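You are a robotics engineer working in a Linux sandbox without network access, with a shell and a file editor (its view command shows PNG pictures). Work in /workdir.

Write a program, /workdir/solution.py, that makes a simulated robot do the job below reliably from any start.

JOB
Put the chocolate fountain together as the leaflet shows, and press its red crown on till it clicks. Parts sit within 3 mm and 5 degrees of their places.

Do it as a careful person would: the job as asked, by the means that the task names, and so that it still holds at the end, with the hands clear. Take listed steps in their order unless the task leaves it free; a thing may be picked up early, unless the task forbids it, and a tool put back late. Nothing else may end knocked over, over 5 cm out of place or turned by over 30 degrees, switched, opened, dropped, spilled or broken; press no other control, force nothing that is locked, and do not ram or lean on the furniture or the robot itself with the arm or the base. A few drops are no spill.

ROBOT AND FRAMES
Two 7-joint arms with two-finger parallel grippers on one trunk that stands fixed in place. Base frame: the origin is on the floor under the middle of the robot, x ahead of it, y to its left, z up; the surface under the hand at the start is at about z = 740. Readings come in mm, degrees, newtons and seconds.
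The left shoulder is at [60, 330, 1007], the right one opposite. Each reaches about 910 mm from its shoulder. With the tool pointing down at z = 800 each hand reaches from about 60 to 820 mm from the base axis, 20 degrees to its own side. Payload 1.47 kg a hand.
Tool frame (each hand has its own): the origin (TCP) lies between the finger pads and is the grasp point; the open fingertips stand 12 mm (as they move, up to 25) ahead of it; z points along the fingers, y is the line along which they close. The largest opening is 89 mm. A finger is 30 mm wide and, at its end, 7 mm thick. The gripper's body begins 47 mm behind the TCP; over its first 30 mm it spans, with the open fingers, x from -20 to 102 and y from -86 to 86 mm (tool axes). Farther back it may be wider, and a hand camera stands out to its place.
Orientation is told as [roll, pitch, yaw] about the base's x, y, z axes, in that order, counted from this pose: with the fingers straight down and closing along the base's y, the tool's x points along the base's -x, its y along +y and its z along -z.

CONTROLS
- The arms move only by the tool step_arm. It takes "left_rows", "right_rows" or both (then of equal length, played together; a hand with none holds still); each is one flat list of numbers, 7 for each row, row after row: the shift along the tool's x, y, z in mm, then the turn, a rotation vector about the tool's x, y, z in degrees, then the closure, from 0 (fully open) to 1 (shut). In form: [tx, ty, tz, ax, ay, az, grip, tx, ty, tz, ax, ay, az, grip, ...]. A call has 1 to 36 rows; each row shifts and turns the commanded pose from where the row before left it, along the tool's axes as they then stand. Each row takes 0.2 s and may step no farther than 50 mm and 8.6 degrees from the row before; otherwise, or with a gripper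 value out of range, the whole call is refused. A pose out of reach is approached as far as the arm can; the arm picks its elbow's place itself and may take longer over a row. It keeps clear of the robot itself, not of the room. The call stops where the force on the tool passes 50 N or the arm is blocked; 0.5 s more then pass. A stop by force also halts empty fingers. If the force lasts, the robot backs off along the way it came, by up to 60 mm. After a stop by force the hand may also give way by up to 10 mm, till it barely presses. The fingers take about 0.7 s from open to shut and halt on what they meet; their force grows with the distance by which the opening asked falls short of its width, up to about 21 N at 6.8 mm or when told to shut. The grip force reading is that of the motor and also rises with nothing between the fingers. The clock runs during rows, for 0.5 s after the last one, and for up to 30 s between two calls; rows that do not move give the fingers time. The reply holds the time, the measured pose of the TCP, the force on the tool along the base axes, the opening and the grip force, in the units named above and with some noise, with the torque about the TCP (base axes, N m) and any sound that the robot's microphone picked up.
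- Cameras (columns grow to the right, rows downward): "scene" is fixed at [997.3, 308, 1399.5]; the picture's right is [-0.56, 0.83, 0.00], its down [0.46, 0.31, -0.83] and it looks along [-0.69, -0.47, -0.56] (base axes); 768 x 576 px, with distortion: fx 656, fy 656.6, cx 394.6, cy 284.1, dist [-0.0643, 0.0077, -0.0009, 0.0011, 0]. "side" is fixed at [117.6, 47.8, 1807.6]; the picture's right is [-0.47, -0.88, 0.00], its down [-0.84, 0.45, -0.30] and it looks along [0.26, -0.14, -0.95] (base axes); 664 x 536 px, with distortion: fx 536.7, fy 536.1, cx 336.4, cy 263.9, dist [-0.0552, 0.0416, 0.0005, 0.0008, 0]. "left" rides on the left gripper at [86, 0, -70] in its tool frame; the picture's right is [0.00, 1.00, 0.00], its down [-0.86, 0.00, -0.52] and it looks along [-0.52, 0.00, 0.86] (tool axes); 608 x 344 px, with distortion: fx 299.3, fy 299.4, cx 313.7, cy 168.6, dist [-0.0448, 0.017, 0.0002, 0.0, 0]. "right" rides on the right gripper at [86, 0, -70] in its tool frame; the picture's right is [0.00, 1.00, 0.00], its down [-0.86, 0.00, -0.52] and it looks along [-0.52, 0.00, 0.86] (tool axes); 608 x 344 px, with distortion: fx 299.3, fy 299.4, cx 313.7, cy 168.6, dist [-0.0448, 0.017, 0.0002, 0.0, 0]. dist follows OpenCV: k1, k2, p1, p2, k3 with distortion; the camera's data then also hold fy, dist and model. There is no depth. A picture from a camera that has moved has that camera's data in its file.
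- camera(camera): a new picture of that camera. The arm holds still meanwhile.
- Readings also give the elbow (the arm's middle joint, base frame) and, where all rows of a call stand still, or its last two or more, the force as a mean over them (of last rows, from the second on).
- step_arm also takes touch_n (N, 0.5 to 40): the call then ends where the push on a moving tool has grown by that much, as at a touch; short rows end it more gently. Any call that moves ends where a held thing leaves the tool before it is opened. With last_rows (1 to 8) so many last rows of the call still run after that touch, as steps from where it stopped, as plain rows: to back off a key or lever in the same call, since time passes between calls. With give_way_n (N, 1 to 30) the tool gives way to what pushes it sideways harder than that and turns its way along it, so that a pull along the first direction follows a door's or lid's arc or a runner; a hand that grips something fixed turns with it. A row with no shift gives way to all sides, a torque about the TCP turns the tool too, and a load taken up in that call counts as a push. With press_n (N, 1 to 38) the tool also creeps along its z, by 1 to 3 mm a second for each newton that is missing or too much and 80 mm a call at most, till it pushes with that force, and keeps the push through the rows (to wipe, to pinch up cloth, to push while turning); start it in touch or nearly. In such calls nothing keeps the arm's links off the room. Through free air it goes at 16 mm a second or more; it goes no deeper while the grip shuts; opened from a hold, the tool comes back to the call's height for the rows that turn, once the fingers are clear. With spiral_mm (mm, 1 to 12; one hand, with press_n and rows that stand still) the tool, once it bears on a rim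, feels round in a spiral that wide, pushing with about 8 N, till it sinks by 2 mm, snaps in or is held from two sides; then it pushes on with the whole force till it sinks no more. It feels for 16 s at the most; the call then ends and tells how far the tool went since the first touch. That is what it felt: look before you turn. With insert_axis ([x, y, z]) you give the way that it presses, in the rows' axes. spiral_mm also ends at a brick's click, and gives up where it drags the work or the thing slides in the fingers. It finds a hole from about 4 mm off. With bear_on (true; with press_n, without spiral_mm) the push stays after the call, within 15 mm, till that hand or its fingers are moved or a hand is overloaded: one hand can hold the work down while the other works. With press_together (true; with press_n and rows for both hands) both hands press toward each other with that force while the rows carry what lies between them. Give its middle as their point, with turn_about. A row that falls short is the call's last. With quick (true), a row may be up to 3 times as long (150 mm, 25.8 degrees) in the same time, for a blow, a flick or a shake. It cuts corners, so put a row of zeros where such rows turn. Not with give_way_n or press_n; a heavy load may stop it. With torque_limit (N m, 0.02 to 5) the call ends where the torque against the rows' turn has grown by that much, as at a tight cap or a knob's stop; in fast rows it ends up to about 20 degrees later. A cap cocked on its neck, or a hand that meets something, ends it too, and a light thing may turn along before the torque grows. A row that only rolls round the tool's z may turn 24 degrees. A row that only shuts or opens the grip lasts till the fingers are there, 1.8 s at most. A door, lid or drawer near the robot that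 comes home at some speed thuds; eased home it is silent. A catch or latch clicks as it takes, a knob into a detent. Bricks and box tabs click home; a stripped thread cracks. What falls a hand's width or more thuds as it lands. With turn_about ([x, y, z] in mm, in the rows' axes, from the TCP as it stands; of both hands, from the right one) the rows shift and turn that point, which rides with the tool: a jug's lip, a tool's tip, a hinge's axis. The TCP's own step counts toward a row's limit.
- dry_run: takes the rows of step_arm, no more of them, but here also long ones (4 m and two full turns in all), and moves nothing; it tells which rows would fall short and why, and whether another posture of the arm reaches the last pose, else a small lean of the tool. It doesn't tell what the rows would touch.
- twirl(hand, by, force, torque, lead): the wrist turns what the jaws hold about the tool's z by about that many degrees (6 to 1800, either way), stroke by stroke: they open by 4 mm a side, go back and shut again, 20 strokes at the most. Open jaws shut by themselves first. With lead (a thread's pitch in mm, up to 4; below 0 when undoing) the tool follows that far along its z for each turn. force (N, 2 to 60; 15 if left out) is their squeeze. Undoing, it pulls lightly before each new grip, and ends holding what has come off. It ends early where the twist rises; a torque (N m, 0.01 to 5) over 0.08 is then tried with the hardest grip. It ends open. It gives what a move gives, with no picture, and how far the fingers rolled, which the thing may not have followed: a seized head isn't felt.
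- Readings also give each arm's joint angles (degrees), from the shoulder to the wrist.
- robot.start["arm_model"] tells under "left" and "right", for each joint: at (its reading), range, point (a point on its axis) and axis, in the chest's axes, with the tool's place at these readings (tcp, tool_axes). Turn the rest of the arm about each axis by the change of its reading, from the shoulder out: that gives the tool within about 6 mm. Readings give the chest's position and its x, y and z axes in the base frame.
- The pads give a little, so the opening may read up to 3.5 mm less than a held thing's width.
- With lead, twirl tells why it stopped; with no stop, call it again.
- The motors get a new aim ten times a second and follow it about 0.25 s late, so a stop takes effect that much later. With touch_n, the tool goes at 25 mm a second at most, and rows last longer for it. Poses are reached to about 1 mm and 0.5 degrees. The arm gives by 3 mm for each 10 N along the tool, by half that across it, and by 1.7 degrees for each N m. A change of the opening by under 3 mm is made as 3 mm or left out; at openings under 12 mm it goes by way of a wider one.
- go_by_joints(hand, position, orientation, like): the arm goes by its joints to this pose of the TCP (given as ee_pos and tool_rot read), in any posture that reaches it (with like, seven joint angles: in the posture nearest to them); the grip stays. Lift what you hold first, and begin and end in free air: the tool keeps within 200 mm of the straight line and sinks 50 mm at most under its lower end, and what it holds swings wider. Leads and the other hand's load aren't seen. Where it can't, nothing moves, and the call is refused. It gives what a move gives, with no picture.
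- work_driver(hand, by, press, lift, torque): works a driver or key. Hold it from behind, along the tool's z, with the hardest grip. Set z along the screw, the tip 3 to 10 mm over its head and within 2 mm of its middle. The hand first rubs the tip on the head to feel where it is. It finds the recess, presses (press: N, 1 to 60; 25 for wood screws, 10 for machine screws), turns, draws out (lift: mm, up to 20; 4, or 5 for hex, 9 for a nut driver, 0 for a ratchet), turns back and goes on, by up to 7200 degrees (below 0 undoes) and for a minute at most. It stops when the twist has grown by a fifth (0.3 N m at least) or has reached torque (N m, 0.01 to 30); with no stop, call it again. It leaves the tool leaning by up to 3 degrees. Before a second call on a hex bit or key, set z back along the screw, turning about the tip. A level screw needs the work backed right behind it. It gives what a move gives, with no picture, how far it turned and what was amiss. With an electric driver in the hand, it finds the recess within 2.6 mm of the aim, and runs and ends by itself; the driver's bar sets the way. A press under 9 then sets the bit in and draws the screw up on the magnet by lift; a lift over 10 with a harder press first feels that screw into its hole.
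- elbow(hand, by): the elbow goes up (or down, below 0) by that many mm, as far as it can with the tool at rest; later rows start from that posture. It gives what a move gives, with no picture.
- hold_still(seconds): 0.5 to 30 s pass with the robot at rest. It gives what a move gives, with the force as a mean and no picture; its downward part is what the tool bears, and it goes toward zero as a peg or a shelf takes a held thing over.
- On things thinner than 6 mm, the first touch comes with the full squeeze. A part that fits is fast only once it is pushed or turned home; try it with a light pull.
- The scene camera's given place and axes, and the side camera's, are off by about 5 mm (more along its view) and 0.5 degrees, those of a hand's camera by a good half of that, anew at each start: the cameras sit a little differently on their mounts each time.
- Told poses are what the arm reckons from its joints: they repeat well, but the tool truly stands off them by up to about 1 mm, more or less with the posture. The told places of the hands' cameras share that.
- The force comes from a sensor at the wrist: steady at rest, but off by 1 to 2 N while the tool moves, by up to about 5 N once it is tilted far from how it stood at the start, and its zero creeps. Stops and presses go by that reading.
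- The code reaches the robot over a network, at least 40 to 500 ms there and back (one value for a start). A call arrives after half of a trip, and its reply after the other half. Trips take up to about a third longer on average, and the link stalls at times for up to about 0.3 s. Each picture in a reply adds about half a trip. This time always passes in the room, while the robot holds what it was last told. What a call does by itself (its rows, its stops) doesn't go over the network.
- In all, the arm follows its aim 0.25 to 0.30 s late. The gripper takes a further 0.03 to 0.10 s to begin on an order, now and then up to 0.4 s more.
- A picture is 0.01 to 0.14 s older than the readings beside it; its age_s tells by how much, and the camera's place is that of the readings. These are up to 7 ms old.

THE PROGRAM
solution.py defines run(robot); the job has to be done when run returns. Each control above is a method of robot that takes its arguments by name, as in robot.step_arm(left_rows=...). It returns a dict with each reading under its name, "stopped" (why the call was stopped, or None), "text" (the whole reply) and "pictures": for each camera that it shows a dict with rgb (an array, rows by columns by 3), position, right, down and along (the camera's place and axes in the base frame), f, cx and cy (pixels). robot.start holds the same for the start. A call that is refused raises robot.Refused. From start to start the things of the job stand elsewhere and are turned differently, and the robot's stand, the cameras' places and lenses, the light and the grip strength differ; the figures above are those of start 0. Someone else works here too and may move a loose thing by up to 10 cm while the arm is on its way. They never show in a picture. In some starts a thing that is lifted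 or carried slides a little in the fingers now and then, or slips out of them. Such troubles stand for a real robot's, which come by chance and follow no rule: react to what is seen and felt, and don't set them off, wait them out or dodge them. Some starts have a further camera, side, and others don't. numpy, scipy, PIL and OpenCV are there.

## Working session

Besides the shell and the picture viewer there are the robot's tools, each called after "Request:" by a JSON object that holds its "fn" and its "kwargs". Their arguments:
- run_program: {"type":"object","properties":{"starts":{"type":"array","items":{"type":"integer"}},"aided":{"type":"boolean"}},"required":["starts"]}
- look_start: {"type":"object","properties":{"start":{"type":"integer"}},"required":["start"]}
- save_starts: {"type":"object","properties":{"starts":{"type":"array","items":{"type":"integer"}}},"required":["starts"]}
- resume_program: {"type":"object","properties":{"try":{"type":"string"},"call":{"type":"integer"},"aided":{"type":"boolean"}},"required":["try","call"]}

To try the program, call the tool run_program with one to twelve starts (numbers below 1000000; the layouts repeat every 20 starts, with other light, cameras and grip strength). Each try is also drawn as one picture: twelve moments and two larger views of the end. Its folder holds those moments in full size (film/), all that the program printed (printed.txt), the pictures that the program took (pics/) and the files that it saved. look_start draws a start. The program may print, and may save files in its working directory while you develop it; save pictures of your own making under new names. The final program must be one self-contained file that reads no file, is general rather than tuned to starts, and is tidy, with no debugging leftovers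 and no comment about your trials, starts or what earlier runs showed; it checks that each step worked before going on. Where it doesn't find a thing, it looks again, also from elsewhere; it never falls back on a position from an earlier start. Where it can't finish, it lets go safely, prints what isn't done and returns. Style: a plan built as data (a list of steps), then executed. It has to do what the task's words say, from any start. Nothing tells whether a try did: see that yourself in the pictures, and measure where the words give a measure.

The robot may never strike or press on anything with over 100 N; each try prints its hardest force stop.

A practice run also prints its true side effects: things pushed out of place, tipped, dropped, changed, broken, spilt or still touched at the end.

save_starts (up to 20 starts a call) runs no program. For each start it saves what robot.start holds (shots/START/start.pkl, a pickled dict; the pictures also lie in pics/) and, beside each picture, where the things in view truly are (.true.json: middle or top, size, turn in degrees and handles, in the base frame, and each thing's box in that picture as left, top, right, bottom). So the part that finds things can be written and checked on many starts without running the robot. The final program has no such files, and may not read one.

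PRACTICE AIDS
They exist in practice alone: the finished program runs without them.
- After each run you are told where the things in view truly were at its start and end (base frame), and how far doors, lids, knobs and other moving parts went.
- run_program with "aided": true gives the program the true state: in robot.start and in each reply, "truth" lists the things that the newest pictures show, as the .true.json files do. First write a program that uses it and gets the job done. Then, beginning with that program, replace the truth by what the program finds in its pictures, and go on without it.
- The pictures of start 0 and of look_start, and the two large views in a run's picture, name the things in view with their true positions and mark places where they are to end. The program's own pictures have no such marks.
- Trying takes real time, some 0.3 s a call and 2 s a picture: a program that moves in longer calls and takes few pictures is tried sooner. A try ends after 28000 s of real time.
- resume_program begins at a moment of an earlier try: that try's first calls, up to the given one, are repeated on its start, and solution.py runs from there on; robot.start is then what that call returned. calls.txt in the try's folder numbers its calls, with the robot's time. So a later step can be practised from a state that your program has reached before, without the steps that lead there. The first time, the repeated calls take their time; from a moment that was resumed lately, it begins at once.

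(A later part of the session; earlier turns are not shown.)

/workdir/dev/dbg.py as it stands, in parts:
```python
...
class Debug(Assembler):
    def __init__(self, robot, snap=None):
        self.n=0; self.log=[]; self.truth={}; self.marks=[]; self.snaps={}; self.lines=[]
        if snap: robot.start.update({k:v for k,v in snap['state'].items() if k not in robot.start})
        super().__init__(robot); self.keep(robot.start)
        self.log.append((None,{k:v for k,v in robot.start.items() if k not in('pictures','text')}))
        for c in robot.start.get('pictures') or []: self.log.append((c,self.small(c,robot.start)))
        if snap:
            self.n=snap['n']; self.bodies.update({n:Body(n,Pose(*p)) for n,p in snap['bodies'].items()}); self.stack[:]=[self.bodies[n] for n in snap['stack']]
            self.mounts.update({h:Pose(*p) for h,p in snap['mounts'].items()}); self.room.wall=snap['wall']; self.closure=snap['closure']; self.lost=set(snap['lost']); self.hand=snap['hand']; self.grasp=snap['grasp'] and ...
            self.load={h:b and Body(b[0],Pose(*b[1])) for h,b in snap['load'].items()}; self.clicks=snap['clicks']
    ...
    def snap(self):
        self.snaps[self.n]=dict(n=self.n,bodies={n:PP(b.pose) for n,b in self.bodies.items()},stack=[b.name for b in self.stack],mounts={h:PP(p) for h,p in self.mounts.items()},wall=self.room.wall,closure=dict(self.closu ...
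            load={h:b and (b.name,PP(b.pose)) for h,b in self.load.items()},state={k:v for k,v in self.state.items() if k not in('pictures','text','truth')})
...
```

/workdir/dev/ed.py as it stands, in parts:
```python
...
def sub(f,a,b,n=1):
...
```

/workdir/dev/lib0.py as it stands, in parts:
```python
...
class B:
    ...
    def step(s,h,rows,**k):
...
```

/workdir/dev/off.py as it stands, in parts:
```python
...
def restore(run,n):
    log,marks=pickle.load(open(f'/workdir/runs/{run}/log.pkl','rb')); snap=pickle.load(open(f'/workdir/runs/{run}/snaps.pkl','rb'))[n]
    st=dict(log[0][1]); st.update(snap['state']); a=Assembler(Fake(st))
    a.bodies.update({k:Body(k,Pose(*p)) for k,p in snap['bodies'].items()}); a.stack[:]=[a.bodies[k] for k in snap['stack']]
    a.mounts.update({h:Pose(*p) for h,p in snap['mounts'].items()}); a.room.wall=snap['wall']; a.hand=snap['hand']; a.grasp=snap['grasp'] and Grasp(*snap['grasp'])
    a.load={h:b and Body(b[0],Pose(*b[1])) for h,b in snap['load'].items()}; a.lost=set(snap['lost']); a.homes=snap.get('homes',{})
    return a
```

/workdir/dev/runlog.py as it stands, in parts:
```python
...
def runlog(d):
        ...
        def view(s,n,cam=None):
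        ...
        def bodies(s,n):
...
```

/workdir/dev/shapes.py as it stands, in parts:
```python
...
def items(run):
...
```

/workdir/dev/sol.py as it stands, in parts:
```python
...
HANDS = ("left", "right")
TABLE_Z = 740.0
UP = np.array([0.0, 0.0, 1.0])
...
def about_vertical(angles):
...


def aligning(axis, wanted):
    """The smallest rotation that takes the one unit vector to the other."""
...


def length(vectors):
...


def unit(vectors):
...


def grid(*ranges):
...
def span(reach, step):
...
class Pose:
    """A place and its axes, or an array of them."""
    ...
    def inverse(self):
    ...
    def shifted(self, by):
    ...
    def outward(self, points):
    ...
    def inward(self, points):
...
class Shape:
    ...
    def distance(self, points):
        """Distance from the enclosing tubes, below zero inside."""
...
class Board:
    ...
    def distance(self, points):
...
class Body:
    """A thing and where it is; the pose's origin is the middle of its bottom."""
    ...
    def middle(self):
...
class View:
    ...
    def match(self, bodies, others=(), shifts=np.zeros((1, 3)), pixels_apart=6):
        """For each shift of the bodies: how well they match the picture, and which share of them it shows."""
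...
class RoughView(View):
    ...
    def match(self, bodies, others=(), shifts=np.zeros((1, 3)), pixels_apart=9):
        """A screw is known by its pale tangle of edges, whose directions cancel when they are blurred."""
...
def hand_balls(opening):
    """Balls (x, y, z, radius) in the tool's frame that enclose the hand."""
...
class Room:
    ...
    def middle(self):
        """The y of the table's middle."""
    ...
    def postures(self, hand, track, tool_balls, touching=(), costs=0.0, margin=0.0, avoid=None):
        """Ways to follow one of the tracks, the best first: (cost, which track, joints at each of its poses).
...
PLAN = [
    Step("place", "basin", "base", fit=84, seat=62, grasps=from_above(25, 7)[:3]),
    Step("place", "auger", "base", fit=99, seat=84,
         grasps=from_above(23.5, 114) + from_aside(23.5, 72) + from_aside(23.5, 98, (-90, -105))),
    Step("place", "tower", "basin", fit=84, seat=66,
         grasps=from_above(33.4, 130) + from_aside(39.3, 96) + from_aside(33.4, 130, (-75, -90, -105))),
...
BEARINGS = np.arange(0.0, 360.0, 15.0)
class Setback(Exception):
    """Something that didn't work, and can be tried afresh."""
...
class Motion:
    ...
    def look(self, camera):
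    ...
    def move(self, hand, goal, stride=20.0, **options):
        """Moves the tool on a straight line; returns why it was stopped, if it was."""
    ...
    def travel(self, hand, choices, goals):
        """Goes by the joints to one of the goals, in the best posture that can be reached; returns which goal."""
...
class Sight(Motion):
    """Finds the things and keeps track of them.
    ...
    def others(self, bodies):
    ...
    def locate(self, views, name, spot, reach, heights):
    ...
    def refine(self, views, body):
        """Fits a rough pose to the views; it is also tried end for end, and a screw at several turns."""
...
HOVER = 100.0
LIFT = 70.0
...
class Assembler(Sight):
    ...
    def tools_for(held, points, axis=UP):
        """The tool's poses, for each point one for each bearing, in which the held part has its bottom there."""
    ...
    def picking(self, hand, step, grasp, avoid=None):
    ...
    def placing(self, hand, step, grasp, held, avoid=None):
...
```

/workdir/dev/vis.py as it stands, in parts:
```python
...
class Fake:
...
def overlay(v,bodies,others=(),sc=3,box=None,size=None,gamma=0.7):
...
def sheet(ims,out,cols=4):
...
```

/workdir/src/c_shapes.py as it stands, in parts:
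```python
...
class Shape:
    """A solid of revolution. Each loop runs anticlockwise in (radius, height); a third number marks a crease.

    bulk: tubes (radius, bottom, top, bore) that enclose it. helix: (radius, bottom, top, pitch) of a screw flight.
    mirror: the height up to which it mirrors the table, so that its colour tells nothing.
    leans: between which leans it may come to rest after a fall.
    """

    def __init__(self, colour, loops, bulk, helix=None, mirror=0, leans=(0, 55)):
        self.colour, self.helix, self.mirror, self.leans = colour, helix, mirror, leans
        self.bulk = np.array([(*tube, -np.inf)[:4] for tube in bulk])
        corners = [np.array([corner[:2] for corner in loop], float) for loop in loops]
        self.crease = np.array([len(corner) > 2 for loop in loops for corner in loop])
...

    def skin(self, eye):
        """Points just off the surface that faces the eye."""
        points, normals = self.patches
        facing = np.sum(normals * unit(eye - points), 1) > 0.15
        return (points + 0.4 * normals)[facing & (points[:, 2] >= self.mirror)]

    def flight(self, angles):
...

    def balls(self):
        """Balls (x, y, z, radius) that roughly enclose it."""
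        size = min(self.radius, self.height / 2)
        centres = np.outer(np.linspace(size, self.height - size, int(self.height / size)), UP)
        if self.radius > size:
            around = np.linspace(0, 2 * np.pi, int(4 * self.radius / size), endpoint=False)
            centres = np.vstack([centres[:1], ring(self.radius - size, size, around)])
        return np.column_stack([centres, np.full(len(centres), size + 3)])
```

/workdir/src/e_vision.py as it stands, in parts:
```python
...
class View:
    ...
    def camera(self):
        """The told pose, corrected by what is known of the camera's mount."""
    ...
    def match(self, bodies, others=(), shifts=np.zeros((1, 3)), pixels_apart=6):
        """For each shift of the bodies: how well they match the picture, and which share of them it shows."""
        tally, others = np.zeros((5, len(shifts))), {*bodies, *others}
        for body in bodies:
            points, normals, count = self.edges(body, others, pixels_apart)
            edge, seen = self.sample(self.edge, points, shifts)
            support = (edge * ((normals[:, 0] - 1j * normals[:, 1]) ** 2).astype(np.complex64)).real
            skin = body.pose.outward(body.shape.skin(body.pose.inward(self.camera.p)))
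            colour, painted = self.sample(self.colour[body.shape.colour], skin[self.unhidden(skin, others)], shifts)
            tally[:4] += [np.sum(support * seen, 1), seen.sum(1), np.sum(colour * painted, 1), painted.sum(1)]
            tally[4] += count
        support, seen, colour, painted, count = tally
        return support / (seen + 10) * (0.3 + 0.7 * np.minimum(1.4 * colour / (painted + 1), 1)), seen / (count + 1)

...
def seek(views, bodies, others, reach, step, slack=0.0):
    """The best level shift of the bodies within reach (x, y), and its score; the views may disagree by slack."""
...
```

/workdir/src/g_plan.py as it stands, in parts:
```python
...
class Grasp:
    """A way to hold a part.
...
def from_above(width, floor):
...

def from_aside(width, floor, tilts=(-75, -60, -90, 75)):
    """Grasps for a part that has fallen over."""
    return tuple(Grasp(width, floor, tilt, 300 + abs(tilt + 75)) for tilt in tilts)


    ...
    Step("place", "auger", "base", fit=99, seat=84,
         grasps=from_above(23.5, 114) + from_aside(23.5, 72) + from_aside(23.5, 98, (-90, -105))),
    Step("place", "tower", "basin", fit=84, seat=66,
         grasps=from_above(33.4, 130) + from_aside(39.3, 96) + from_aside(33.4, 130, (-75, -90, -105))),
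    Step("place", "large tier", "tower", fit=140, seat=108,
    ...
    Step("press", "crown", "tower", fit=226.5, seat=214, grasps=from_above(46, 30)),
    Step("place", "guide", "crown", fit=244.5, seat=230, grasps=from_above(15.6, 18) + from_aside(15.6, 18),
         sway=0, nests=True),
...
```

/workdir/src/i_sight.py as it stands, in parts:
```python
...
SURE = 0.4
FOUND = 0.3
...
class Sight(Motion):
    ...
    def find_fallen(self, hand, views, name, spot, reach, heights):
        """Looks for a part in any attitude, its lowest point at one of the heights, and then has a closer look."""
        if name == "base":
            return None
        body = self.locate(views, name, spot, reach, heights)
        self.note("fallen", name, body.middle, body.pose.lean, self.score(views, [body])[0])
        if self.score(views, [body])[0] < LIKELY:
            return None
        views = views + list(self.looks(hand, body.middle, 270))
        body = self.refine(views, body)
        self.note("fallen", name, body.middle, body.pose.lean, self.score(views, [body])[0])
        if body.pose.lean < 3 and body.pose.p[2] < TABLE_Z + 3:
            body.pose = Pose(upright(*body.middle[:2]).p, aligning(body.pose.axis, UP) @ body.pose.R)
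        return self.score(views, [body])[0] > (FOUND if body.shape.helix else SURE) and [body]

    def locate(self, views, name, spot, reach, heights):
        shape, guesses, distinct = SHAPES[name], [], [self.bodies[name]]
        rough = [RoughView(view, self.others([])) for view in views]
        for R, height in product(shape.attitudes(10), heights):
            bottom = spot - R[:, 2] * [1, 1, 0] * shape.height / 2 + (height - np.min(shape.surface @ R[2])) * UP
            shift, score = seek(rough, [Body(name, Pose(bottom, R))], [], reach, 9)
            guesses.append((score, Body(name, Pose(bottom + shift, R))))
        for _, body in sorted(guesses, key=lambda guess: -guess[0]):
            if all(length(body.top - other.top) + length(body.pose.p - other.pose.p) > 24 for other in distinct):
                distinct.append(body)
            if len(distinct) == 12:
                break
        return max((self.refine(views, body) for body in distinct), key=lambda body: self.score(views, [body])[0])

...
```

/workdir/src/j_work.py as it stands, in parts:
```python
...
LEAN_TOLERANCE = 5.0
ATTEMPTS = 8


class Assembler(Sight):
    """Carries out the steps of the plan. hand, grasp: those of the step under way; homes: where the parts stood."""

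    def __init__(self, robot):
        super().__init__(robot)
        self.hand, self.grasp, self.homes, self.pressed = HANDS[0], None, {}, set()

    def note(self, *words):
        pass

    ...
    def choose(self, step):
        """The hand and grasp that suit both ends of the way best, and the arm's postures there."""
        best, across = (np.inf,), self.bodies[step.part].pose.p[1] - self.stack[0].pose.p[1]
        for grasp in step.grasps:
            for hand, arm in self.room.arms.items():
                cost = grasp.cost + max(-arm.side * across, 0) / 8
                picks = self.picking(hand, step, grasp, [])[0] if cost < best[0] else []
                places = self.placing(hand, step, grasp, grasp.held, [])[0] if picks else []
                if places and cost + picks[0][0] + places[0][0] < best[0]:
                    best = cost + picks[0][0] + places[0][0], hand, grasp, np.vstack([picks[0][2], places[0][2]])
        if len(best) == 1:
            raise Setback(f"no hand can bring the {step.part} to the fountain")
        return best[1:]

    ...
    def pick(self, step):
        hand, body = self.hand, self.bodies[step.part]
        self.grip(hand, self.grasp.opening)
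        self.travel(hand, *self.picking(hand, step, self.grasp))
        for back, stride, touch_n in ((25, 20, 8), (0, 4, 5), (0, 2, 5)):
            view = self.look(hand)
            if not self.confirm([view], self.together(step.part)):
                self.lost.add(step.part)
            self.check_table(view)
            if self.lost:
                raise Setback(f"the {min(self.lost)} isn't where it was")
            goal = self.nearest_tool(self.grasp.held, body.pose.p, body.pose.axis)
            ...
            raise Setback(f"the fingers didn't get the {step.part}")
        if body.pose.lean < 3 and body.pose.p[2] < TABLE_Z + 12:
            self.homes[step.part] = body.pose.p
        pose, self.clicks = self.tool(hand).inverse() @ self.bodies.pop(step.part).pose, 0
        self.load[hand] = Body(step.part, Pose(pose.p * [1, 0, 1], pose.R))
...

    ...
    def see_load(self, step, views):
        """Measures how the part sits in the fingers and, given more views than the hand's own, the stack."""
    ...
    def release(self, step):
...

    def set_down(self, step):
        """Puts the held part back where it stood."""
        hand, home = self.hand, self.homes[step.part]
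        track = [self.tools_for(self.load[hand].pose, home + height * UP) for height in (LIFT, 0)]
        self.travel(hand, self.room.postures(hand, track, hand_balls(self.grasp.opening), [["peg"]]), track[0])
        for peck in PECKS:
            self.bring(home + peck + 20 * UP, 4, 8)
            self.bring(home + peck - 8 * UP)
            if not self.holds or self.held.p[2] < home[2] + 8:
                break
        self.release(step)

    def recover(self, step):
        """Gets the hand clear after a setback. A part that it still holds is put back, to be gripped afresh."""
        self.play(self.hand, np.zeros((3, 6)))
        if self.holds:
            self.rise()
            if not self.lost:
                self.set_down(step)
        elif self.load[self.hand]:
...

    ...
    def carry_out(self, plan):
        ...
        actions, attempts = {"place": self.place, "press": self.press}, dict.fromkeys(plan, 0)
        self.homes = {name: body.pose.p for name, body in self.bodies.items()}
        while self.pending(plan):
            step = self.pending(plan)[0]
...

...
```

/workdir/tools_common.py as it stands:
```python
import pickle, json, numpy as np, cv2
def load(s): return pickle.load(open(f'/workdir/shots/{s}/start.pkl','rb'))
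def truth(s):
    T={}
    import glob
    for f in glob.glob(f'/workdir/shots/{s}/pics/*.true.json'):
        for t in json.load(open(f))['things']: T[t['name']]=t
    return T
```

```bash
cd /workdir && ls runs | tail -20; for s in 75 76 77 78; do echo == $s; grep -n -E "fallen|INJECT|RECOVER|GAVE|choose|again" runs/036_start$s/notes.txt | head -30; done; cat dev/t5.py; cat dev/t9.py; cat dev/vis.py
```

```text
032_start63
032_start64
032_start65
033_start100
033_start101
033_start102
033_start103
034_start66
034_start67
034_start68
034_start69
035_start70
035_start71
035_start72
035_start73
035_start74
036_start75
036_start76
036_start77
036_start78
== 75
26:49 96s choose basin left 0
50:77 138s choose auger left 0
62:!92 INJECTED drop of auger
63:!92 RECOVER injected
65:102 175s again auger [648.0 143.9 750.0] 0.19 err [147.0 29.9]
66:105 181s again auger [648.0 143.9 750.0] 0.21 err [147.0 29.9]
67:109 190s again auger [648.0 143.9 750.0] 0.21 err [147.0 29.9]
68:!109 190s fallen auger [500.5 114.9 752.5] 89.9 0.34 err [-0.50 0.93 0.53] tilt 90
69:!122 230s fallen auger [501.0 115.0 752.6] 89.6 0.35 err [-0.05 0.99 0.62] tilt 90
72:!122 RECOVER no hand can bring the auger to the fountain
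73:!125 RECOVER no hand can bring the auger to the fountain
74:!128 RECOVER no hand can bring the auger to the fountain
75:!GAVE UP 4 attempts to place the auger have failed
== 76
23:48 102s choose basin left 0
28:!54 RECOVER the basin isn't where it was
29:59 123s again basin [401.1 162.8 740.0] 0.67 err [0.12 -0.18]
34:59 123s choose basin left 0
67:93 174s choose auger left 0
81:!108 INJECTED drop of auger
82:!108 RECOVER injected
84:113 206s again auger [606.9 218.8 750.0] 0.18 err [-98.1 121.8]
85:118 217s again auger [607.5 220.7 750.0] 0.21 err [-97.5 123.7]
86:123 229s again auger [607.5 217.7 750.0] 0.21 err [-97.5 120.7]
87:!123 229s fallen auger [705.4 97.0 750.5] 89.2 0.44 err [0.41 -0.02 -1.5] tilt 90
88:!136 270s fallen auger [705.0 96.3 751.3] 89.6 0.42 err [0.02 -0.71 -0.68] tilt 90
90:!136 RECOVER no hand can bring the auger to the fountain
91:!139 RECOVER no hand can bring the auger to the fountain
92:!142 RECOVER no hand can bring the auger to the fountain
93:!GAVE UP 4 attempts to place the auger have failed
== 77
23:49 109s choose basin left 0
46:76 158s choose auger left 0
61:!91 INJECTED drop of auger
62:!91 RECOVER injected
64:100 200s again auger [479.8 134.6 750.0] 0.21 err [5.8 125.6]
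65:103 206s again auger [479.7 134.3 750.0] 0.21 err [5.7 125.3]
66:107 217s again auger [479.7 131.3 750.0] 0.22 err [5.7 122.3]
67:!107 217s fallen auger [473.0 8.2 751.6] 90.1 0.51 err [-0.98 -0.78 -0.41] tilt 90
68:!119 259s fallen auger [473.2 8.3 752.0] 89.9 0.48 err [-0.80 -0.69 -0.01] tilt 90
73:!119 RECOVER no hand can bring the auger to the fountain
74:!122 RECOVER no hand can bring the auger to the fountain
75:!125 RECOVER no hand can bring the auger to the fountain
76:!GAVE UP 4 attempts to place the auger have failed
== 78
25:48 112s choose basin left 0
48:76 166s choose auger left 0
62:!91 INJECTED drop of auger
63:!91 RECOVER injected
65:96 203s again auger [582.6 183.2 750.0] 0.17 err [132.6 30.2]
66:101 214s again auger [582.6 183.2 750.0] 0.19 err [132.6 30.2]
67:105 226s again auger [582.6 183.2 750.0] 0.19 err [132.6 30.2]
68:!105 226s fallen auger [450.1 152.7 752.0] 89.8 0.36 err [0.12 -0.31 0.03] tilt 90
69:!117 270s fallen auger [450.3 152.9 752.2] 89.4 0.36 err [0.29 -0.12 0.17] tilt 90
74:117 270s choose auger left -105
88:!141 RECOVER the left arm was stopped (left hand): the held thing left the tool; the commanded pose is now the measured one
90:151 329s again auger [219.1 309.0 750.0] 0.18 err [-266.9 80.0]
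91:154 335s again auger [219.1 305.9 750.0] 0.13 err [-266.9 76.9]
92:158 346s again auger [222.3 277.2 750.0] 0.10 err [-263.7 48.2]
93:!158 346s fallen auger [487.0 229.5 751.9] 89.6 0.37 err [0.96 0.48 -0.14] tilt 90
94:!168 380s fallen auger [487.0 229.4 752.3] 89.8 0.39 err [0.96 0.43 0.29] tilt 90
99:168 380s choose auger left -75
123:209 447s choose tower left 0
138:!229 INJECTED drop of tower
139:!229 RECOVER injected
141:238 505s again tower [682.2 -15.7 740.0] 0.18 err [-26.8 -64.7]
142:240 508s again tower [756.0 -98.7 740.0] 0.14 err [47.0 -147.7]
143:245 518s again tower [752.9 -28.0 740.0] 0.09 err [43.9 -77.0]
144:!245 518s fallen tower [709.6 48.6 764.5] 90.3 0.34 err [0.60 -0.41 -0.50] tilt 90
145:!260 566s fallen tower [709.7 48.7 764.7] 90.3 0.34 err [0.70 -0.33 -0.30] tilt 90
146:!260 566s fallen tower [883.9 -9.8 775.8] 109.8 0.22 err [174.9 -58.8 10.8] tilt 90
147:285 641s again tower [659.9 -393.4 740.0] 0.13 err [-49.1 -442.4]
148:!285 641s fallen tower [709.6 48.6 764.4] 90.2 0.35 err [0.61 -0.43 -0.60] tilt 90
149:!300 697s fallen tower [709.6 48.6 764.6] 90.3 0.33 err [0.61 -0.39 -0.39] tilt 90
150:!300 RECOVER the tower can't be found
from off import *
from tools_common import load
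from collections import Counter
S={s.part:s for s in PLAN if s.action=='place'}; tally=Counter()
for s in range(int(sys.argv[1]),20,2):
  for name,h in(('auger',11.8),('tower',25.7)):
    out=[]
    for az in range(s*7%60,360,60):
        a=Assembler(Fake(load(s))); B=layout(s); a.bodies.update(B); a.stack.append(B['base']); a.room.wall=find_wall([a.view(c) for c in a.state['pictures']]) or -520
        b=a.bodies[name]; ax=ring(1,0,np.radians(az)); b.pose=Pose(np.r_[b.pose.p[:2],740+h]+ax*35,aligning(UP,ax))
        for done in PLAN[:PLAN.index(S[name])]:
            a.bodies[done.part].pose=Pose(a.on_axis(done.seat),np.eye(3)); a.stack.append(a.bodies[done.part])
        P=b.pose.outward(b.shape.surface)
        if a.room.distance(P,[name,'peg'])[P[:,2]>745].min()<0: out.append('x'); tally['x']+=1; continue
        try: hand,g,_=a.choose(S[name]); out.append(f'{hand[0]}{g.tilt}/{g.floor}'); tally[name,g.tilt,g.floor]+=1
        except Setback: out.append(f'NONE{az}@{b.middle[0]:.0f},{b.middle[1]-a.room.middle:.0f}'); tally[name,'none']+=1
    if any('NONE' in o for o in out): print(s,name,[o for o in out if 'NONE' in o],flush=True)
print(sorted(tally.items(),key=str))
from vis import *
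stack=[Body('base',upright(0,0,0))]
for st in PLAN:
    out=[]
    for g in st.grasps:
        tool=upright(0,0,st.seat+g.short)@g.held.inverse(); B=np.vstack([hand_balls(g.opening),hand_balls(g.width)]); P=tool.outward(B[:,:3])
        gaps={b.name:(b.shape.distance(b.pose.inward(P))-B[:,3]).min() for b in stack if b.name!=st.part}
        own=(SHAPES[st.part].distance(g.held.inward(B[:14,:3]))-B[:14,3]).min()
        k=min(gaps,key=gaps.get); out.append(f"{g.tilt}/{g.floor}:{gaps[k]:.0f}{k[0]}({own:.0f})")
    print(st.action,st.part,*out)
    if st.action=='place': stack.append(Body(st.part,upright(0,0,st.seat)))
import sys; sys.path.insert(0,'/workdir/dev'); sys.path.insert(0,'/workdir')
from sol import *
import sol, pickle, json, glob, time
np.set_printoptions(precision=2,suppress=True,linewidth=170)
NAMES={'fountain base':'base','fountain basin':'basin','fountain auger':'auger','fountain tower':'tower','large fountain tier':'large tier','middle fountain tier':'middle tier','small fountain tier':'small tier','auger guide':'guide','fountain crown':'crown','drying peg':'peg'}
LEAF={3:(832,-175,-80),8:(888,-199,-94),11:(850,-174,-100)}
def L(f): return pickle.load(open(f+'.pkl','rb'))
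def truebodies(T):
    B={NAMES[n]:Body(NAMES[n],Pose(np.array([*t['centre'][:2],t['foot_top_z'][0]],float),turn([0,0,t['yaw']]))) for n,t in T.items() if n in NAMES}
    if 'fountain leaflet' in T: t=T['fountain leaflet']; B['leaflet']=Body('leaflet',Pose(np.array([*t['centre'][:2],740.]),turn([0,0,t['yaw']+90])))
    return B
def layout(s):
    from tools_common import truth
    B=truebodies(truth(s%20))
    if s%20 in LEAF: x,y,a=LEAF[s%20]; B['leaflet']=Body('leaflet',Pose(np.array([x,y,740.]),turn([0,0,a+90])))
    if 'peg' not in B: B['peg']=Body('peg',upright(*B['auger'].pose.p[:2]))
    return B
class Fake:
    class Refused(Exception): pass
    def __init__(s,start): s.start=start
def replay(start,log):
    m=Motion(Fake(start)); V=[]
    for c,st in log:
        m.state=st; m.room.joints={h:np.array(st[h+'_joint angles']) for h in HANDS}; V.append(m.view(c)); V[-1].name=c
    return m,V
def surveyed(f):
    log,_=pickle.load(open(f,'rb')); return replay(log[0][1],log)
def overlay(v,bodies,others=(),sc=3,box=None,size=None,gamma=0.7):
    pts=[v.project(v.edges(b,[*bodies,*others],4)[0]) for b in bodies]
    al=np.vstack(pts) if pts else np.zeros((0,2)); al=al[v.inside(al)]
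    if box is None:
        if len(al)==0: al=np.array([[0,0],v.size])
        c=(al.min(0)+al.max(0))/2; h=(al.max(0)-al.min(0)).max()/2+8; box=(c[0]-h,c[1]-h,c[0]+h,c[1]+h)
    if size: sc=size/(box[2]-box[0])
    M=np.array([[sc,0,-box[0]*sc],[0,sc,-box[1]*sc]])
    im=cv2.warpAffine((255*(np.clip(v.rgb,0,255)/255)**gamma).astype(np.uint8)[:,:,::-1],M,(int(round((box[2]-box[0])*sc)),int(round((box[3]-box[1])*sc))),flags=cv2.INTER_CUBIC)
    im=np.ascontiguousarray(im)
    for k,p in enumerate(pts):
        for u in p[v.inside(p)]: cv2.circle(im,tuple(int(x*8) for x in (u-box[:2])*sc),8 if sc>1.5 else 4,[(0,255,0),(255,255,0),(255,0,255),(0,255,255)][k%4],-1,cv2.LINE_AA,3)
    return im
def full(v,bodies,others=(),w=608): return cv2.resize(overlay(v,bodies,others,box=(0,0,*v.size),size=w),(w,w*344//608))
def sheet(ims,out,cols=4):
    ims=list(ims)
    while len(ims)%cols: ims.append(ims[0]*0)
    cv2.imwrite(out,np.vstack([np.hstack(ims[i:i+cols]) for i in range(0,len(ims),cols)]))
def newmounts(): return dict.fromkeys(HANDS,ORIGIN)
def oldview(f,m):
    p=L(f[:-4]); st=p['st']; h=min(HANDS,key=lambda h:abs(np.linalg.norm(p['position']-st[h+'_ee_pos'])-111))
    v=View(p,[(np.array([[0,0,-5000.]]),np.array([1.]))],h,np.array(st[h+'_ee_pos']),st[h+'_gripper_width'],m); v.name=f; return v
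```

```bash
cd /workdir && cat > dev/t13.py <<'E'
from off import *
run,n,name=sys.argv[1],int(sys.argv[2]),sys.argv[3]
snaps=pickle.load(open(f'/workdir/runs/{run}/snaps.pkl','rb')); n=max(k for k in snaps if k<=n)
a=restore(run,n); st=[s for s in PLAN if s.part==name][0]
log,marks=pickle.load(open(f'/workdir/runs/{run}/log.pkl','rb'))
if len(sys.argv)>4: pass
for k,b in a.bodies.items(): print(k,b.pose.p,b.pose.axis if k==name else '',end='; ')
print()
for g in st.grasps:
    pose=a.bodies[name].pose; grips=a.tools_for(g.held,pose.p,pose.axis); B=hand_balls(g.opening)
    track=[grips.shifted(-HOVER*grips.axis),grips,grips.shifted(LIFT*UP)]
    sp=np.array([(a.room.distance(p.outward(B[:,:3]),ig)-B[:,3]).min(1) for p,ig in zip(track,[(),[name,'peg'],[name,'peg']])])
    k=sp.min(0).argmax()
    print(g.tilt,g.floor,'spare',sp[:,k],'n',(sp.min(0)>0).sum(),[(len(a.picking(h,st,g,[])[0]),len(a.placing(h,st,g,g.held,[])[0])) for h in HANDS])
E
cd dev; python t13.py 036_start75 125 auger; python t13.py 036_start76 139 auger; python t13.py 036_start77 122 auger
```

```text
leaflet [ 815.67 -240.07  740.  ] ; base [484.01   7.21 740.  ] ; large tier [ 439.62 -177.75  740.  ] ; middle tier [ 413.46 -356.65  740.  ] ; small tier [ 599.71 -219.49  740.  ] ; crown [354.48 -11.14 740.  ] ; guide [ 547.74 -352.78  740.  ] ; tower [637.29 -15.56 740.  ] ; peg [647.71 144.46 740.  ] ; basin [484.01   7.21 802.  ] ; auger [574.36 138.25 752.09] [-0.95 -0.3   0.01]; 
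0 114 spare [-45.26 -45.95 -10.94] n 0 [(0, 419), (0, 417)]
15 114 spare [-17.08 -25.26 -17.93] n 0 [(0, 407), (0, 428)]
30 114 spare [ 29.15 -23.95  -9.61] n 0 [(0, 433), (0, 375)]
45 114 spare [ 29.31 -22.52  -4.07] n 0 [(0, 314), (0, 260)]
-75 72 spare [ 56.26 -12.22  -0.57] n 0 [(0, 251), (0, 193)]
-60 72 spare [ 49.59 -11.99  -0.33] n 0 [(0, 266), (0, 241)]
-90 72 spare [ 37.55 -12.96  -1.15] n 0 [(0, 206), (0, 124)]
75 72 spare [ 56.26 -12.22  -0.57] n 0 [(0, 256), (0, 204)]
-90 98 spare [ 48.35 -14.05  -1.12] n 0 [(0, 194), (0, 156)]
-105 98 spare [ 26.46 -12.21  -0.55] n 0 [(0, 149), (0, 96)]
leaflet [ 736.3  -213.84  740.  ] ; base [449.1  -14.62 740.  ] ; large tier [ 345.55 -175.43  740.  ] ; middle tier [ 357.52 -368.31  740.  ] ; small tier [ 538.94 -150.    740.  ] ; crown [ 519.24 -271.32  740.  ] ; guide [ 518.71 -357.36  740.  ] ; tower [644.84  58.6  740.  ] ; peg [607.85 218.11 740.  ] ; basin [449.1  -14.62 802.  ] ; auger [675.65 167.47 750.72] [ 0.38 -0.92  0.01]; 
0 114 spare [-63.33 -67.58 -76.53] n 0 [(0, 420), (0, 425)]
15 114 spare [-63.34 -64.1  -80.07] n 0 [(0, 427), (0, 412)]
30 114 spare [-40.54 -54.15 -55.85] n 0 [(0, 427), (0, 393)]
45 114 spare [-20.1  -35.65 -35.65] n 0 [(0, 325), (0, 269)]
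-75 72 spare [ 30.2  -18.3  -13.89] n 0 [(0, 232), (0, 160)]
-60 72 spare [ 23.11 -34.25 -34.25] n 0 [(0, 274), (0, 231)]
-90 72 spare [-0.8  -8.38 -8.38] n 0 [(0, 187), (0, 113)]
75 72 spare [14.6  -7.7  16.87] n 0 [(0, 233), (0, 181)]
-90 98 spare [ 56.65 -14.06  -8.52] n 0 [(0, 169), (0, 104)]
-105 98 spare [30.36 -5.33 -1.92] n 0 [(0, 132), (0, 71)]
leaflet [ 750.21 -214.53  740.  ] ; base [331.87  21.29 740.  ] ; large tier [536.7  -56.11 740.  ] ; middle tier [ 313.3  -403.47  740.  ] ; small tier [ 473.77 -449.34  740.  ] ; crown [ 397.62 -192.87  740.  ] ; guide [ 540.97 -323.51  740.  ] ; tower [582.57  95.19 740.  ] ; peg [480.87 133.11 740.  ] ; basin [331.87  21.29 802.  ] ; auger [478.57  85.13 751.86] [-0.07 -1.    0.  ]; 
0 114 spare [-47.21 -47.38  11.67] n 0 [(0, 433), (0, 282)]
15 114 spare [ -0.27 -22.92  29.6 ] n 0 [(0, 432), (0, 263)]
30 114 spare [ 31.82 -12.07  28.4 ] n 0 [(0, 429), (0, 281)]
45 114 spare [ 54.02 -10.97  31.87] n 0 [(0, 431), (0, 270)]
-75 72 spare [58.15 -7.68 24.82] n 0 [(0, 237), (0, 192)]
-60 72 spare [38.79 -4.57 18.77] n 0 [(0, 310), (0, 218)]
-90 72 spare [53.63 -6.88 22.72] n 0 [(0, 150), (0, 120)]
75 72 spare [58.15 -7.68 24.82] n 0 [(0, 253), (0, 191)]
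-90 98 spare [56.3  -8.45 26.78] n 0 [(0, 164), (0, 122)]
-105 98 spare [ 33.24 -10.06  25.97] n 0 [(0, 79), (0, 90)]
```

```bash
cd /workdir && ls runs | awk -F_ '{print $1}' | uniq -c | tr '\n' ' '; echo; for f in runs/0{2[0-9],30,31,33}_*/notes.txt; do grep -H -A1 -E "slipped" $f | grep -v '^--' | sed 's/runs\///; s/\/notes.txt//' | cut -c1-150; done | head -90
```

```text
      1 002       1 003       1 004       1 005       1 006       1 007       1 008       3 009       2 010       6 011       1 012       4 013       1 014       1 015       3 016       3 017       4 018       6 019       1 020       1 021       1 022       8 023       1 024       2 025       1 026       1 027       2 028       3 029       1 030       5 031       5 032       4 033       4 034       5 035       4 036 
023_start41:66 144s slipped basin [433.3 103.7 870.3]
023_start41-70 151s again basin [433.3 91.2 740.0] 0.68 err [-0.71 0.19]
023_start41:183 346s slipped large tier [321.3 -204.6 810.4]
023_start41-187 352s again large tier [325.5 -204.6 740.0] 0.57 err [1.5 -0.64]
023_start41:231 439s slipped middle tier [501.0 -296.9 922.6]
023_start41-!235 MOVED small tier [467.0, -262.0, 754.0] -> [454.0, -242.0, 754.0] tilt 0
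023_start44:196 327s slipped middle tier [351.7 -429.6 809.9]
023_start44-201 335s again middle tier [351.7 -429.6 740.0] 0.55 err [-0.31 0.45]
023_start49:62 116s slipped basin [384.8 220.1 809.8]
023_start49-66 122s again basin [384.8 220.1 740.0] 0.68 err [-0.21 1.1]
023_start49:213 337s slipped middle tier [496.4 -321.3 809.7]
023_start49-217 344s again middle tier [500.6 -321.3 740.0] 0.57 err [2.6 -0.33]
023_start49:229 361s slipped middle tier [609.9 -175.9 957.0]
023_start49-!233 MOVED guide [630.0, -203.0, 756.0] -> [646.0, -274.0, 756.0] tilt 0
031_start50:231 395s slipped small tier [608.8 -108.8 810.3]
031_start50-235 401s again small tier [608.8 -117.2 740.0] 0.49 err [1.8 -1.2]grep: runs/030_*/notes.txt: No such file or directory
grep: runs/033_*/notes.txt: No such file or directory
```

```bash
cd /workdir && for f in runs/0{1[5-9],2[0-9],30,31,33}_*/printed.txt; do grep -H -E "left the|slipp" $f | sed 's/runs\///; s/\/printed.txt//' | cut -c1-130; done | grep -v STOP| head -60; ls runs/033_start100; cat runs/033_start10*/printed.txt
```

```text
018_start25:Trying again: the small tier has left the fingers.
023_start41:Trying again: the left arm was stopped (left hand): the held thing left the tool; the commanded pose is now the measur
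023_start41:Trying again: the large tier has left the fingers.
023_start41:Trying again: the right arm was stopped (right hand): the held thing left the tool; the commanded pose is now the meas
023_start44:Trying again: the middle tier has left the fingers.
023_start49:Trying again: the basin has left the fingers.
023_start49:Trying again: the middle tier has left the fingers.
023_start49:Trying again: the right arm was stopped (right hand): the held thing left the tool; the commanded pose is now the meas
028_start42:    raise Setback(f"the {step.part} has left the fingers")
028_start42:<run_path>.Setback: the small tier has left the fingers
028_start44:    raise Setback(f"the {step.part} has left the fingers")
028_start44:<run_path>.Setback: the small tier has left the fingers
031_start50:Trying again: the small tier has left the fingers.
calls.txt
film
film.png
pics
printed.txt
solution.py
The fountain is together, and its crown has clicked.
Trying again: the large tier doesn't sit right.
The fountain is together, and its crown has clicked.
The fountain is together, and its crown has clicked.
The fountain is together, and its crown has clicked.
```

```bash
cd /workdir && cat dev/t7.py dev/t8.py dev/t12.py dev/runlog.py dev/ed.py; grep -h -E " fallen " runs/03[2-6]*/notes.txt | awk '{print}' | cut -c1-110 | grep -v auger | head -50
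```

```text
from runlog import *
R=runlog(sys.argv[1]); name=sys.argv[2]; ims=[]
for n in map(int,sys.argv[3:]):
    v=R.view(n); B=R.bodies(n); ims.append(overlay(v,[B[name]],list(B.values()),size=300))
    print(n,v.name,[x[0].round(2) for x in v.match([B[name]],list(B.values()))])
sheet(ims,'o.png',min(4,len(ims)))
from runlog import *
R=runlog(sys.argv[1]); ims=[]; a,b=int(sys.argv[2]),int(sys.argv[3])
for n,c in R.ns:
    if a<=n<=b and len(ims)<12:
        v=R.view(n); B=R.bodies(n); im=full(v,[x for x in B.values() if x.name!='leaflet'],w=400); cv2.putText(im,f'{n} {c}',(3,14),0,0.5,(0,255,255)); ims.append(im)
sheet(ims,'o.png',3)
from runlog import *
ims=[]
for run,lo,hi,close,t,whole in (('035_start74',102,115,123,[414,203,752],0),('035_start74',176,187,198,[414,203,752],0),('035_start73',93,132,132,[417,345,752],1),('035_start70',104,118,136,[593,95,752],0)):
    R=runlog(run); a=Sight(Fake(R.raw[0][1])); V=[R.view(n) for n,c in R.ns if lo<=n<=hi]; W=[R.view(n) for n,c in R.ns if lo<=n<=close]; B=R.bodies(V[0].n); a.bodies.update(B); a.lost={'auger'}
    a.room.wall=pickle.load(open(f'/workdir/runs/{run}/snaps.pkl','rb'))[hi]['wall']; t0=time.time()
    b=a.locate(V,'auger',np.r_[560,a.room.middle,740.] if whole else np.r_[B['auger'].middle[:2],740.],TABLE_REACH if whole else (170,170),[0])
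    print(run,len(V),b.middle-t,b.pose.axis,a.score(V,[b]),round(time.time()-t0),end=' -> '); b=a.refine(W,b); print(b.middle-t,b.pose.axis,a.score(W,[b]),[v.match([b],a.others([b]))[0][0].round(2).item() for v in W])
    ims.append(overlay(max(W,key=lambda v:v.sharpness(b.middle)*v.match([b],a.others([b]))[1][0]),[b],a.others([b]),size=320))
sheet(ims,'o.png',4)
from vis import *
def runlog(d):
    log,marks=pickle.load(open(glob.glob(f'/workdir/runs/{d}*/log.pkl')[0],'rb'))
    m=Motion(Fake(log[0][1])); V=[None]
    P=lambda p:Pose(*p)
    M=[(i,w,{n:Body(n,P(p)) for n,p in B.items()},{h:b and Body(b[0],P(b[1])) for h,b in Ld.items()},{h:P(p) for h,p in Mo.items()}) for i,w,B,Ld,Mo in marks]
    m.mounts.update(M[-1][4])
    class R:
        ns=[(st['n'],c) for c,st in log[1:]]
        motion=m; marks=M; raw=log
        def view(s,n,cam=None):
            c,st=[(c,st) for c,st in log[1:] if st['n']==n and cam in(None,c)][0]
            st=dict(st); p=dict(st['pictures'][c]); p['rgb']=cv2.imdecode(p['rgb'],1); st['pictures']={c:p}
            m.state=st; m.room.joints={h:np.array(st[h+'_joint angles']) for h in HANDS}; v=m.view(c); v.n=n; v.name=c; v.st=st; return v
        def at(s,n):
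            k=[i for i,(c,st) in enumerate(log) if i and st['n']==n][-1]+1
            return ([mk for mk in M if mk[0]==k] or [mk for mk in M if mk[0]>k][:1] or M)[-1]
        def bodies(s,n):
            mk=s.at(n); v=s.view(n); B=dict(mk[2])
            for h,b in mk[3].items():
                if b: B[b.name]=Body(b.name,m.tool(h)@b.pose)
            return B
    return R()
import os
def sub(f,a,b,n=1):
    f=os.path.join('/workdir/src',f); s=open(f).read(); assert a in s,(f,a); open(f,'w').write(s.replace(a,b) if n==0 else s.replace(a,b,n))
!245 518s fallen tower [709.6 48.6 764.5] 90.3 0.34 err [0.60 -0.41 -0.50] tilt 90
!260 566s fallen tower [709.7 48.7 764.7] 90.3 0.34 err [0.70 -0.33 -0.30] tilt 90
!260 566s fallen tower [883.9 -9.8 775.8] 109.8 0.22 err [174.9 -58.8 10.8] tilt 90
!285 641s fallen tower [709.6 48.6 764.4] 90.2 0.35 err [0.61 -0.43 -0.60] tilt 90
!300 697s fallen tower [709.6 48.6 764.6] 90.3 0.33 err [0.61 -0.39 -0.39] tilt 90
!316 727s fallen tower [709.8 48.6 764.4] 90.4 0.30 err [0.75 -0.38 -0.65] tilt 90
!330 777s fallen tower [709.9 48.7 763.8] 90.3 0.31 err [0.93 -0.27 -1.2] tilt 90
!330 777s fallen tower [832.6 162.4 918.5] 63.5 0.21 err [123.6 113.4 153.5] tilt 90
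!354 849s fallen tower [709.8 48.5 764.4] 90.2 0.31 err [0.84 -0.48 -0.60] tilt 90
!367 903s fallen tower [709.6 48.5 764.6] 90.3 0.32 err [0.58 -0.50 -0.44] tilt 90
!384 933s fallen tower [709.3 48.3 764.0] 90.6 0.28 err [0.34 -0.67 -0.99] tilt 90
!397 980s fallen tower [709.5 48.9 764.5] 90.4 0.30 err [0.51 -0.13 -0.52] tilt 90
!397 980s fallen tower [819.6 166.3 924.0] 62.4 0.23 err [110.6 117.3 159.0] tilt 90
!422 1055s fallen tower [709.9 48.7 763.8] 90.3 0.31 err [0.90 -0.33 -1.2] tilt 90
!436 1109s fallen tower [709.7 48.7 764.3] 90.3 0.32 err [0.70 -0.28 -0.70] tilt 90
```

```bash
cd /workdir/dev && cat > t14.py <<'E'
from runlog import *
R=runlog('036_start78'); ims=[]; a=Sight(Fake(R.raw[0][1]))
V=[R.view(n) for n,c in R.ns if 230<=n<=260]; B=R.bodies(260); a.bodies.update(B); a.lost={'tower'}
b=a.refine(V,a.locate(V[:3],'tower',np.r_[B['tower'].middle[:2],740.],(170,170),[0]))
pickle.dump((b.pose.p,b.pose.R),open('/tmp/tw.pkl','wb'))
for v in V:
    c=b.shape.colour; m=v.match([b],a.others([b])); v.colour['one']=v.colour['any']*0+1; b.shape.colour='one'; m2=v.match([b],a.others([b])); b.shape.colour=c
    print(v.n,v.name,m,m2[0]); ims.append(overlay(v,[b],a.others([b]),size=330))
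sheet(ims,'o.png',3)
E
python t14.py
```

```text
238 left (array([0.38]), array([0.99])) [0.5]
240 left (array([0.42]), array([0.99])) [0.59]
245 left (array([0.26]), array([0.99])) [0.32]
252 left (array([0.35]), array([0.99])) [0.49]
254 left (array([0.34]), array([0.99])) [0.43]
260 left (array([0.31]), array([0.99])) [0.39]
```

View /workdir/dev/o.png

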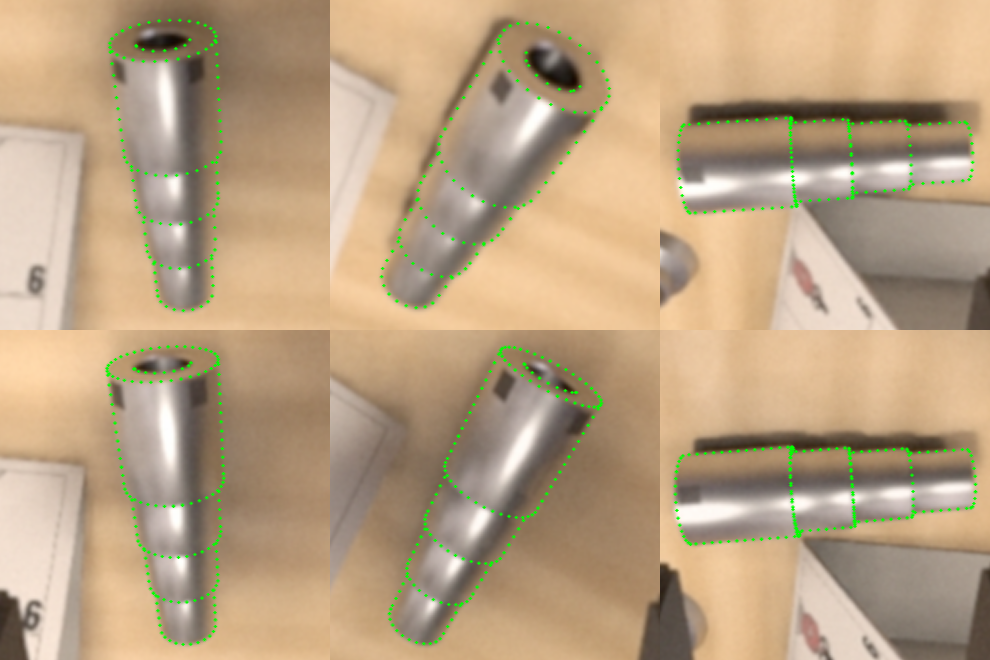

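```bash
cd /workdir/dev && cat > /tmp/e.py <<'E'
import sys; sys.path.insert(0,'/workdir/dev')
from ed import sub
sub('c_shapes.py','''    def skin(self, eye):
        """Points just off the surface that faces the eye."""
        points, normals = self.patches
        facing = np.sum(normals * unit(eye - points), 1) > 0.15
        return (points + 0.4 * normals)[facing & (points[:, 2] >= self.mirror)]
''','''    def skin(self, eye, lean):
        """Points just off the surface that faces the eye, without those that mirror the table."""
        points, normals = self.patches
        facing = np.sum(normals * unit(eye - points), 1)
        shown = facing > 0.85 if self.mirror and lean > 60 else (facing > 0.15) & (points[:, 2] >= self.mirror)
        return (points + 0.4 * normals)[shown]
''')
sub('c_shapes.py','''    def skin(self, eye):
        points = self.spots''','''    def skin(self, eye, lean):
        points = self.spots''')
sub('c_shapes.py','mirror: the height up to which it mirrors the table, so that its colour tells nothing.','mirror: the height up to which it mirrors the table when it stands, so that its colour tells nothing.')
sub('c_shapes.py','''    def balls(self):''','''    def resting(self, spots, R):
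        """Its poses, turned by R, when its middle is over the spots and its lowest point is level with them."""
        depth = np.min(R[..., 2, :] @ self.surface.T, -1)
        return Pose(spots - R[..., 2] * [1, 1, 0] * self.height / 2 - np.multiply.outer(depth, UP), R)

    def balls(self):''')
sub('e_vision.py','body.shape.skin(body.pose.inward(self.camera.p))','body.shape.skin(body.pose.inward(self.camera.p), body.pose.lean)')
sub('i_sight.py','''            bottom = spot - R[:, 2] * [1, 1, 0] * shape.height / 2 + (height - np.min(shape.surface @ R[2])) * UP
            shift, score = seek(rough, [Body(name, Pose(bottom, R))], [], reach, 9)
            guesses.append((score, Body(name, Pose(bottom + shift, R))))
''','''            pose = shape.resting(spot + height * UP, R)
            shift, score = seek(rough, [Body(name, pose)], [], reach, 9)
            guesses.append((score, Body(name, pose.shifted(shift))))
''')
sub('i_sight.py','(FOUND if body.shape.helix else SURE)','(FOUND if body.shape.height > 100 else SURE)')
sub('g_plan.py','''def from_aside(width, floor, tilts=(-75, -60, -90, 75)):
    """Grasps for a part that has fallen over."""
    return tuple(Grasp(width, floor, tilt, 300 + abs(tilt + 75)) for tilt in tilts)
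''','''def from_aside(*places):
    """Grasps for a part that has fallen over, at places (width, floor) along it, the best place first."""
    return tuple(Grasp(width, floor, tilt, 300 + 60 * rank + abs(tilt + 75))
                 for rank, (width, floor) in enumerate(places) for tilt in (-75, -60, -90, -105, 75))
''')
sub('g_plan.py','from_above(23.5, 114) + from_aside(23.5, 72) + from_aside(23.5, 98, (-90, -105))','from_above(23.5, 114) + from_aside(*product([23.5], (72, 98, 45, 20, 115, -5)))')
sub('g_plan.py','from_above(33.4, 130) + from_aside(39.3, 96) + from_aside(33.4, 130, (-75, -90, -105))','from_above(33.4, 130) + from_aside((39.3, 96), (45.3, 64), (33.4, 130), (51.3, 30), (51.3, 0))')
sub('g_plan.py','from_aside(15.6, 18)','from_aside((15.6, 18))')
sub('j_work.py','''ATTEMPTS = 8
''','''ATTEMPTS = 8
DETOUR = 1000.0
''')
sub('j_work.py','''hand, grasp: those of the step under way; homes: where the parts stood."""''','''hand, grasp: those of the step under way."""''')
sub('j_work.py','self.hand, self.grasp, self.homes, self.pressed = HANDS[0], None, {}, set()','self.hand, self.grasp, self.pressed = HANDS[0], None, set()')
sub('j_work.py','''        """The hand and grasp that suit both ends of the way best, and the arm's postures there."""''','''        """The hand and grasp that suit both ends of the way best, and the arm's postures there.

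        A grasp that only gets at the part is the last resort: with it, the part is put where there is more room.
        """''')
sub('j_work.py','''                picks = self.picking(hand, step, grasp, [])[0] if cost < best[0] else []
                places = self.placing(hand, step, grasp, grasp.held, [])[0] if picks else []
                if places and cost + picks[0][0] + places[0][0] < best[0]:
                    best = cost + picks[0][0] + places[0][0], hand, grasp, np.vstack([picks[0][2], places[0][2]])
        if len(best) == 1:
            raise Setback(f"no hand can bring the {step.part} to the fountain")
''','''                if cost < best[0] and (picks := self.picking(hand, step, grasp, [])[0]):
                    ends = picks[:1] + self.placing(hand, step, grasp, grasp.held, [])[0][:1]
                    cost += sum(way[0] for way in ends) + DETOUR * (len(ends) == 1)
                    if cost < best[0]:
                        best = cost, hand, grasp, np.vstack([way[2] for way in ends])
        if len(best) == 1:
            raise Setback(f"no hand can get at the {step.part}")
''')
sub('j_work.py','''        if body.pose.lean < 3 and body.pose.p[2] < TABLE_Z + 12:
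            self.homes[step.part] = body.pose.p
''','')
s=open('/workdir/src/j_work.py').read(); a=s.index('    def set_down'); b=s.index('    def recover')
sub('j_work.py',s[a:b],'''    def set_down(self, step):
        """Puts the held part on the table where there is room: upright if the grasp allows it, or as it is held."""
        hand, load, held = self.hand, self.load[self.hand], self.held
        spots = grid(np.arange(320, 640, 40), self.room.middle + span(320, 40), [TABLE_Z])
        space = np.min([length((spots - body.middle)[:, :2]) - body.shape.radius for body in self.bodies.values()], 0)
        costs = length(spots - held.p) / 5 - np.minimum(space, 130)
        spots = np.repeat(spots[np.argsort(costs)[:3]], len(BEARINGS), 0)
        for R in (aligning(held.axis, UP) @ held.R, held.R):
            tools = load.shape.resting(spots, about_vertical(np.tile(BEARINGS, 3)) @ R) @ load.pose.inverse()
            track = [tools.shifted(LIFT * UP), tools]
            if ways := self.room.postures(hand, track, hand_balls(self.grasp.opening)):
                break
        goal = tools[self.travel(hand, ways, track[0])]
        self.see_load(step, [self.look(hand)])
        self.move(hand, goal.shifted(15 * UP), 6, touch_n=6)
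        self.move(hand, goal.shifted(-10 * UP), 1, touch_n=2)
        self.release(step)

''')
sub('j_work.py','is put back, to be gripped afresh','is put down, to be gripped afresh')
sub('j_work.py','''        self.homes = {name: body.pose.p for name, body in self.bodies.items()}
''','')
E
python /tmp/e.py; sed -i "s/ self.homes=snap.get('homes',{});//; s/homes=dict(self.homes),//" dbg.py; sed -i "s/; a.homes=snap.get('homes',{})//" off.py; cd ..; bash dev/mk2.sh dev/dbg.py dev/inj.py dev/s3.py; cd dev; python t14.py; cat > t15.py <<'E'
from off import *
for run,n in (('036_start75',125),('036_start76',139),('036_start77',122)):
    snaps=pickle.load(open(f'/workdir/runs/{run}/snaps.pkl','rb')); n=max(k for k in snaps if k<=n)
    a=restore(run,n); t=time.time()
    try: h,g,p=a.choose(PLAN[1]); print(h,g,len(p),time.time()-t)
    except Setback as e: print(e,time.time()-t)
E
python t15.py
```

```text
no hand can bring the auger to the fountain 0.060999393463134766
no hand can bring the auger to the fountain 0.05425524711608887
no hand can bring the auger to the fountain 0.06985259056091309Traceback (most recent call last):
  File "/tmp/e.py", line 15, in <module>
    sub('c_shapes.py','''    def skin(self, eye):
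    ~~~^^^^^^^^^^^^^^^^^^^^^^^^^^^^^^^^^^^^^^^^^^
            points = self.spots''','''    def skin(self, eye, lean):
            ^^^^^^^^^^^^^^^^^^^^^^^^^^^^^^^^^^^^^^^^^^^^^^^^^^^^^^^^
            points = self.spots''')
            ^^^^^^^^^^^^^^^^^^^^^^^
  File "/workdir/dev/ed.py", line 3, in sub
    f=os.path.join('/workdir/src',f); s=open(f).read(); assert a in s,(f,a); open(f,'w').write(s.replace(a,b) if n==0 else s.replace(a,b,n))
                                                               ^^^^^^
AssertionError: ('/workdir/src/c_shapes.py', '    def skin(self, eye):\n        points = self.spots')
Traceback (most recent call last):
  File "/workdir/dev/t14.py", line 4, in <module>
    b=a.refine(V,a.locate(V[:3],'tower',np.r_[B['tower'].middle[:2],740.],(170,170),[0]))
                 ~~~~~~~~^^^^^^^^^^^^^^^^^^^^^^^^^^^^^^^^^^^^^^^^^^^^^^^^^^^^^^^^^^^^^^^
  File "/workdir/dev/sol.py", line 1256, in locate
    shift, score = seek(rough, [Body(name, Pose(bottom, R))], [], reach, 9)
                   ~~~~^^^^^^^^^^^^^^^^^^^^^^^^^^^^^^^^^^^^^^^^^^^^^^^^^^^^
  File "/workdir/dev/sol.py", line 519, in seek
    matches = view.match(moved, others, flat - centre)
  File "/workdir/dev/sol.py", line 502, in match
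    return super().match(bodies, others, shifts, pixels_apart)
           ~~~~~~~~~~~~~^^^^^^^^^^^^^^^^^^^^^^^^^^^^^^^^^^^^^^
  File "/workdir/dev/sol.py", line 457, in match
    skin = body.pose.outward(body.shape.skin(body.pose.inward(self.camera.p)))
                             ~~~~~~~~~~~~~~~^^^^^^^^^^^^^^^^^^^^^^^^^^^^^^^^^
TypeError: Shape.skin() missing 1 required positional argument: 'lean'
```

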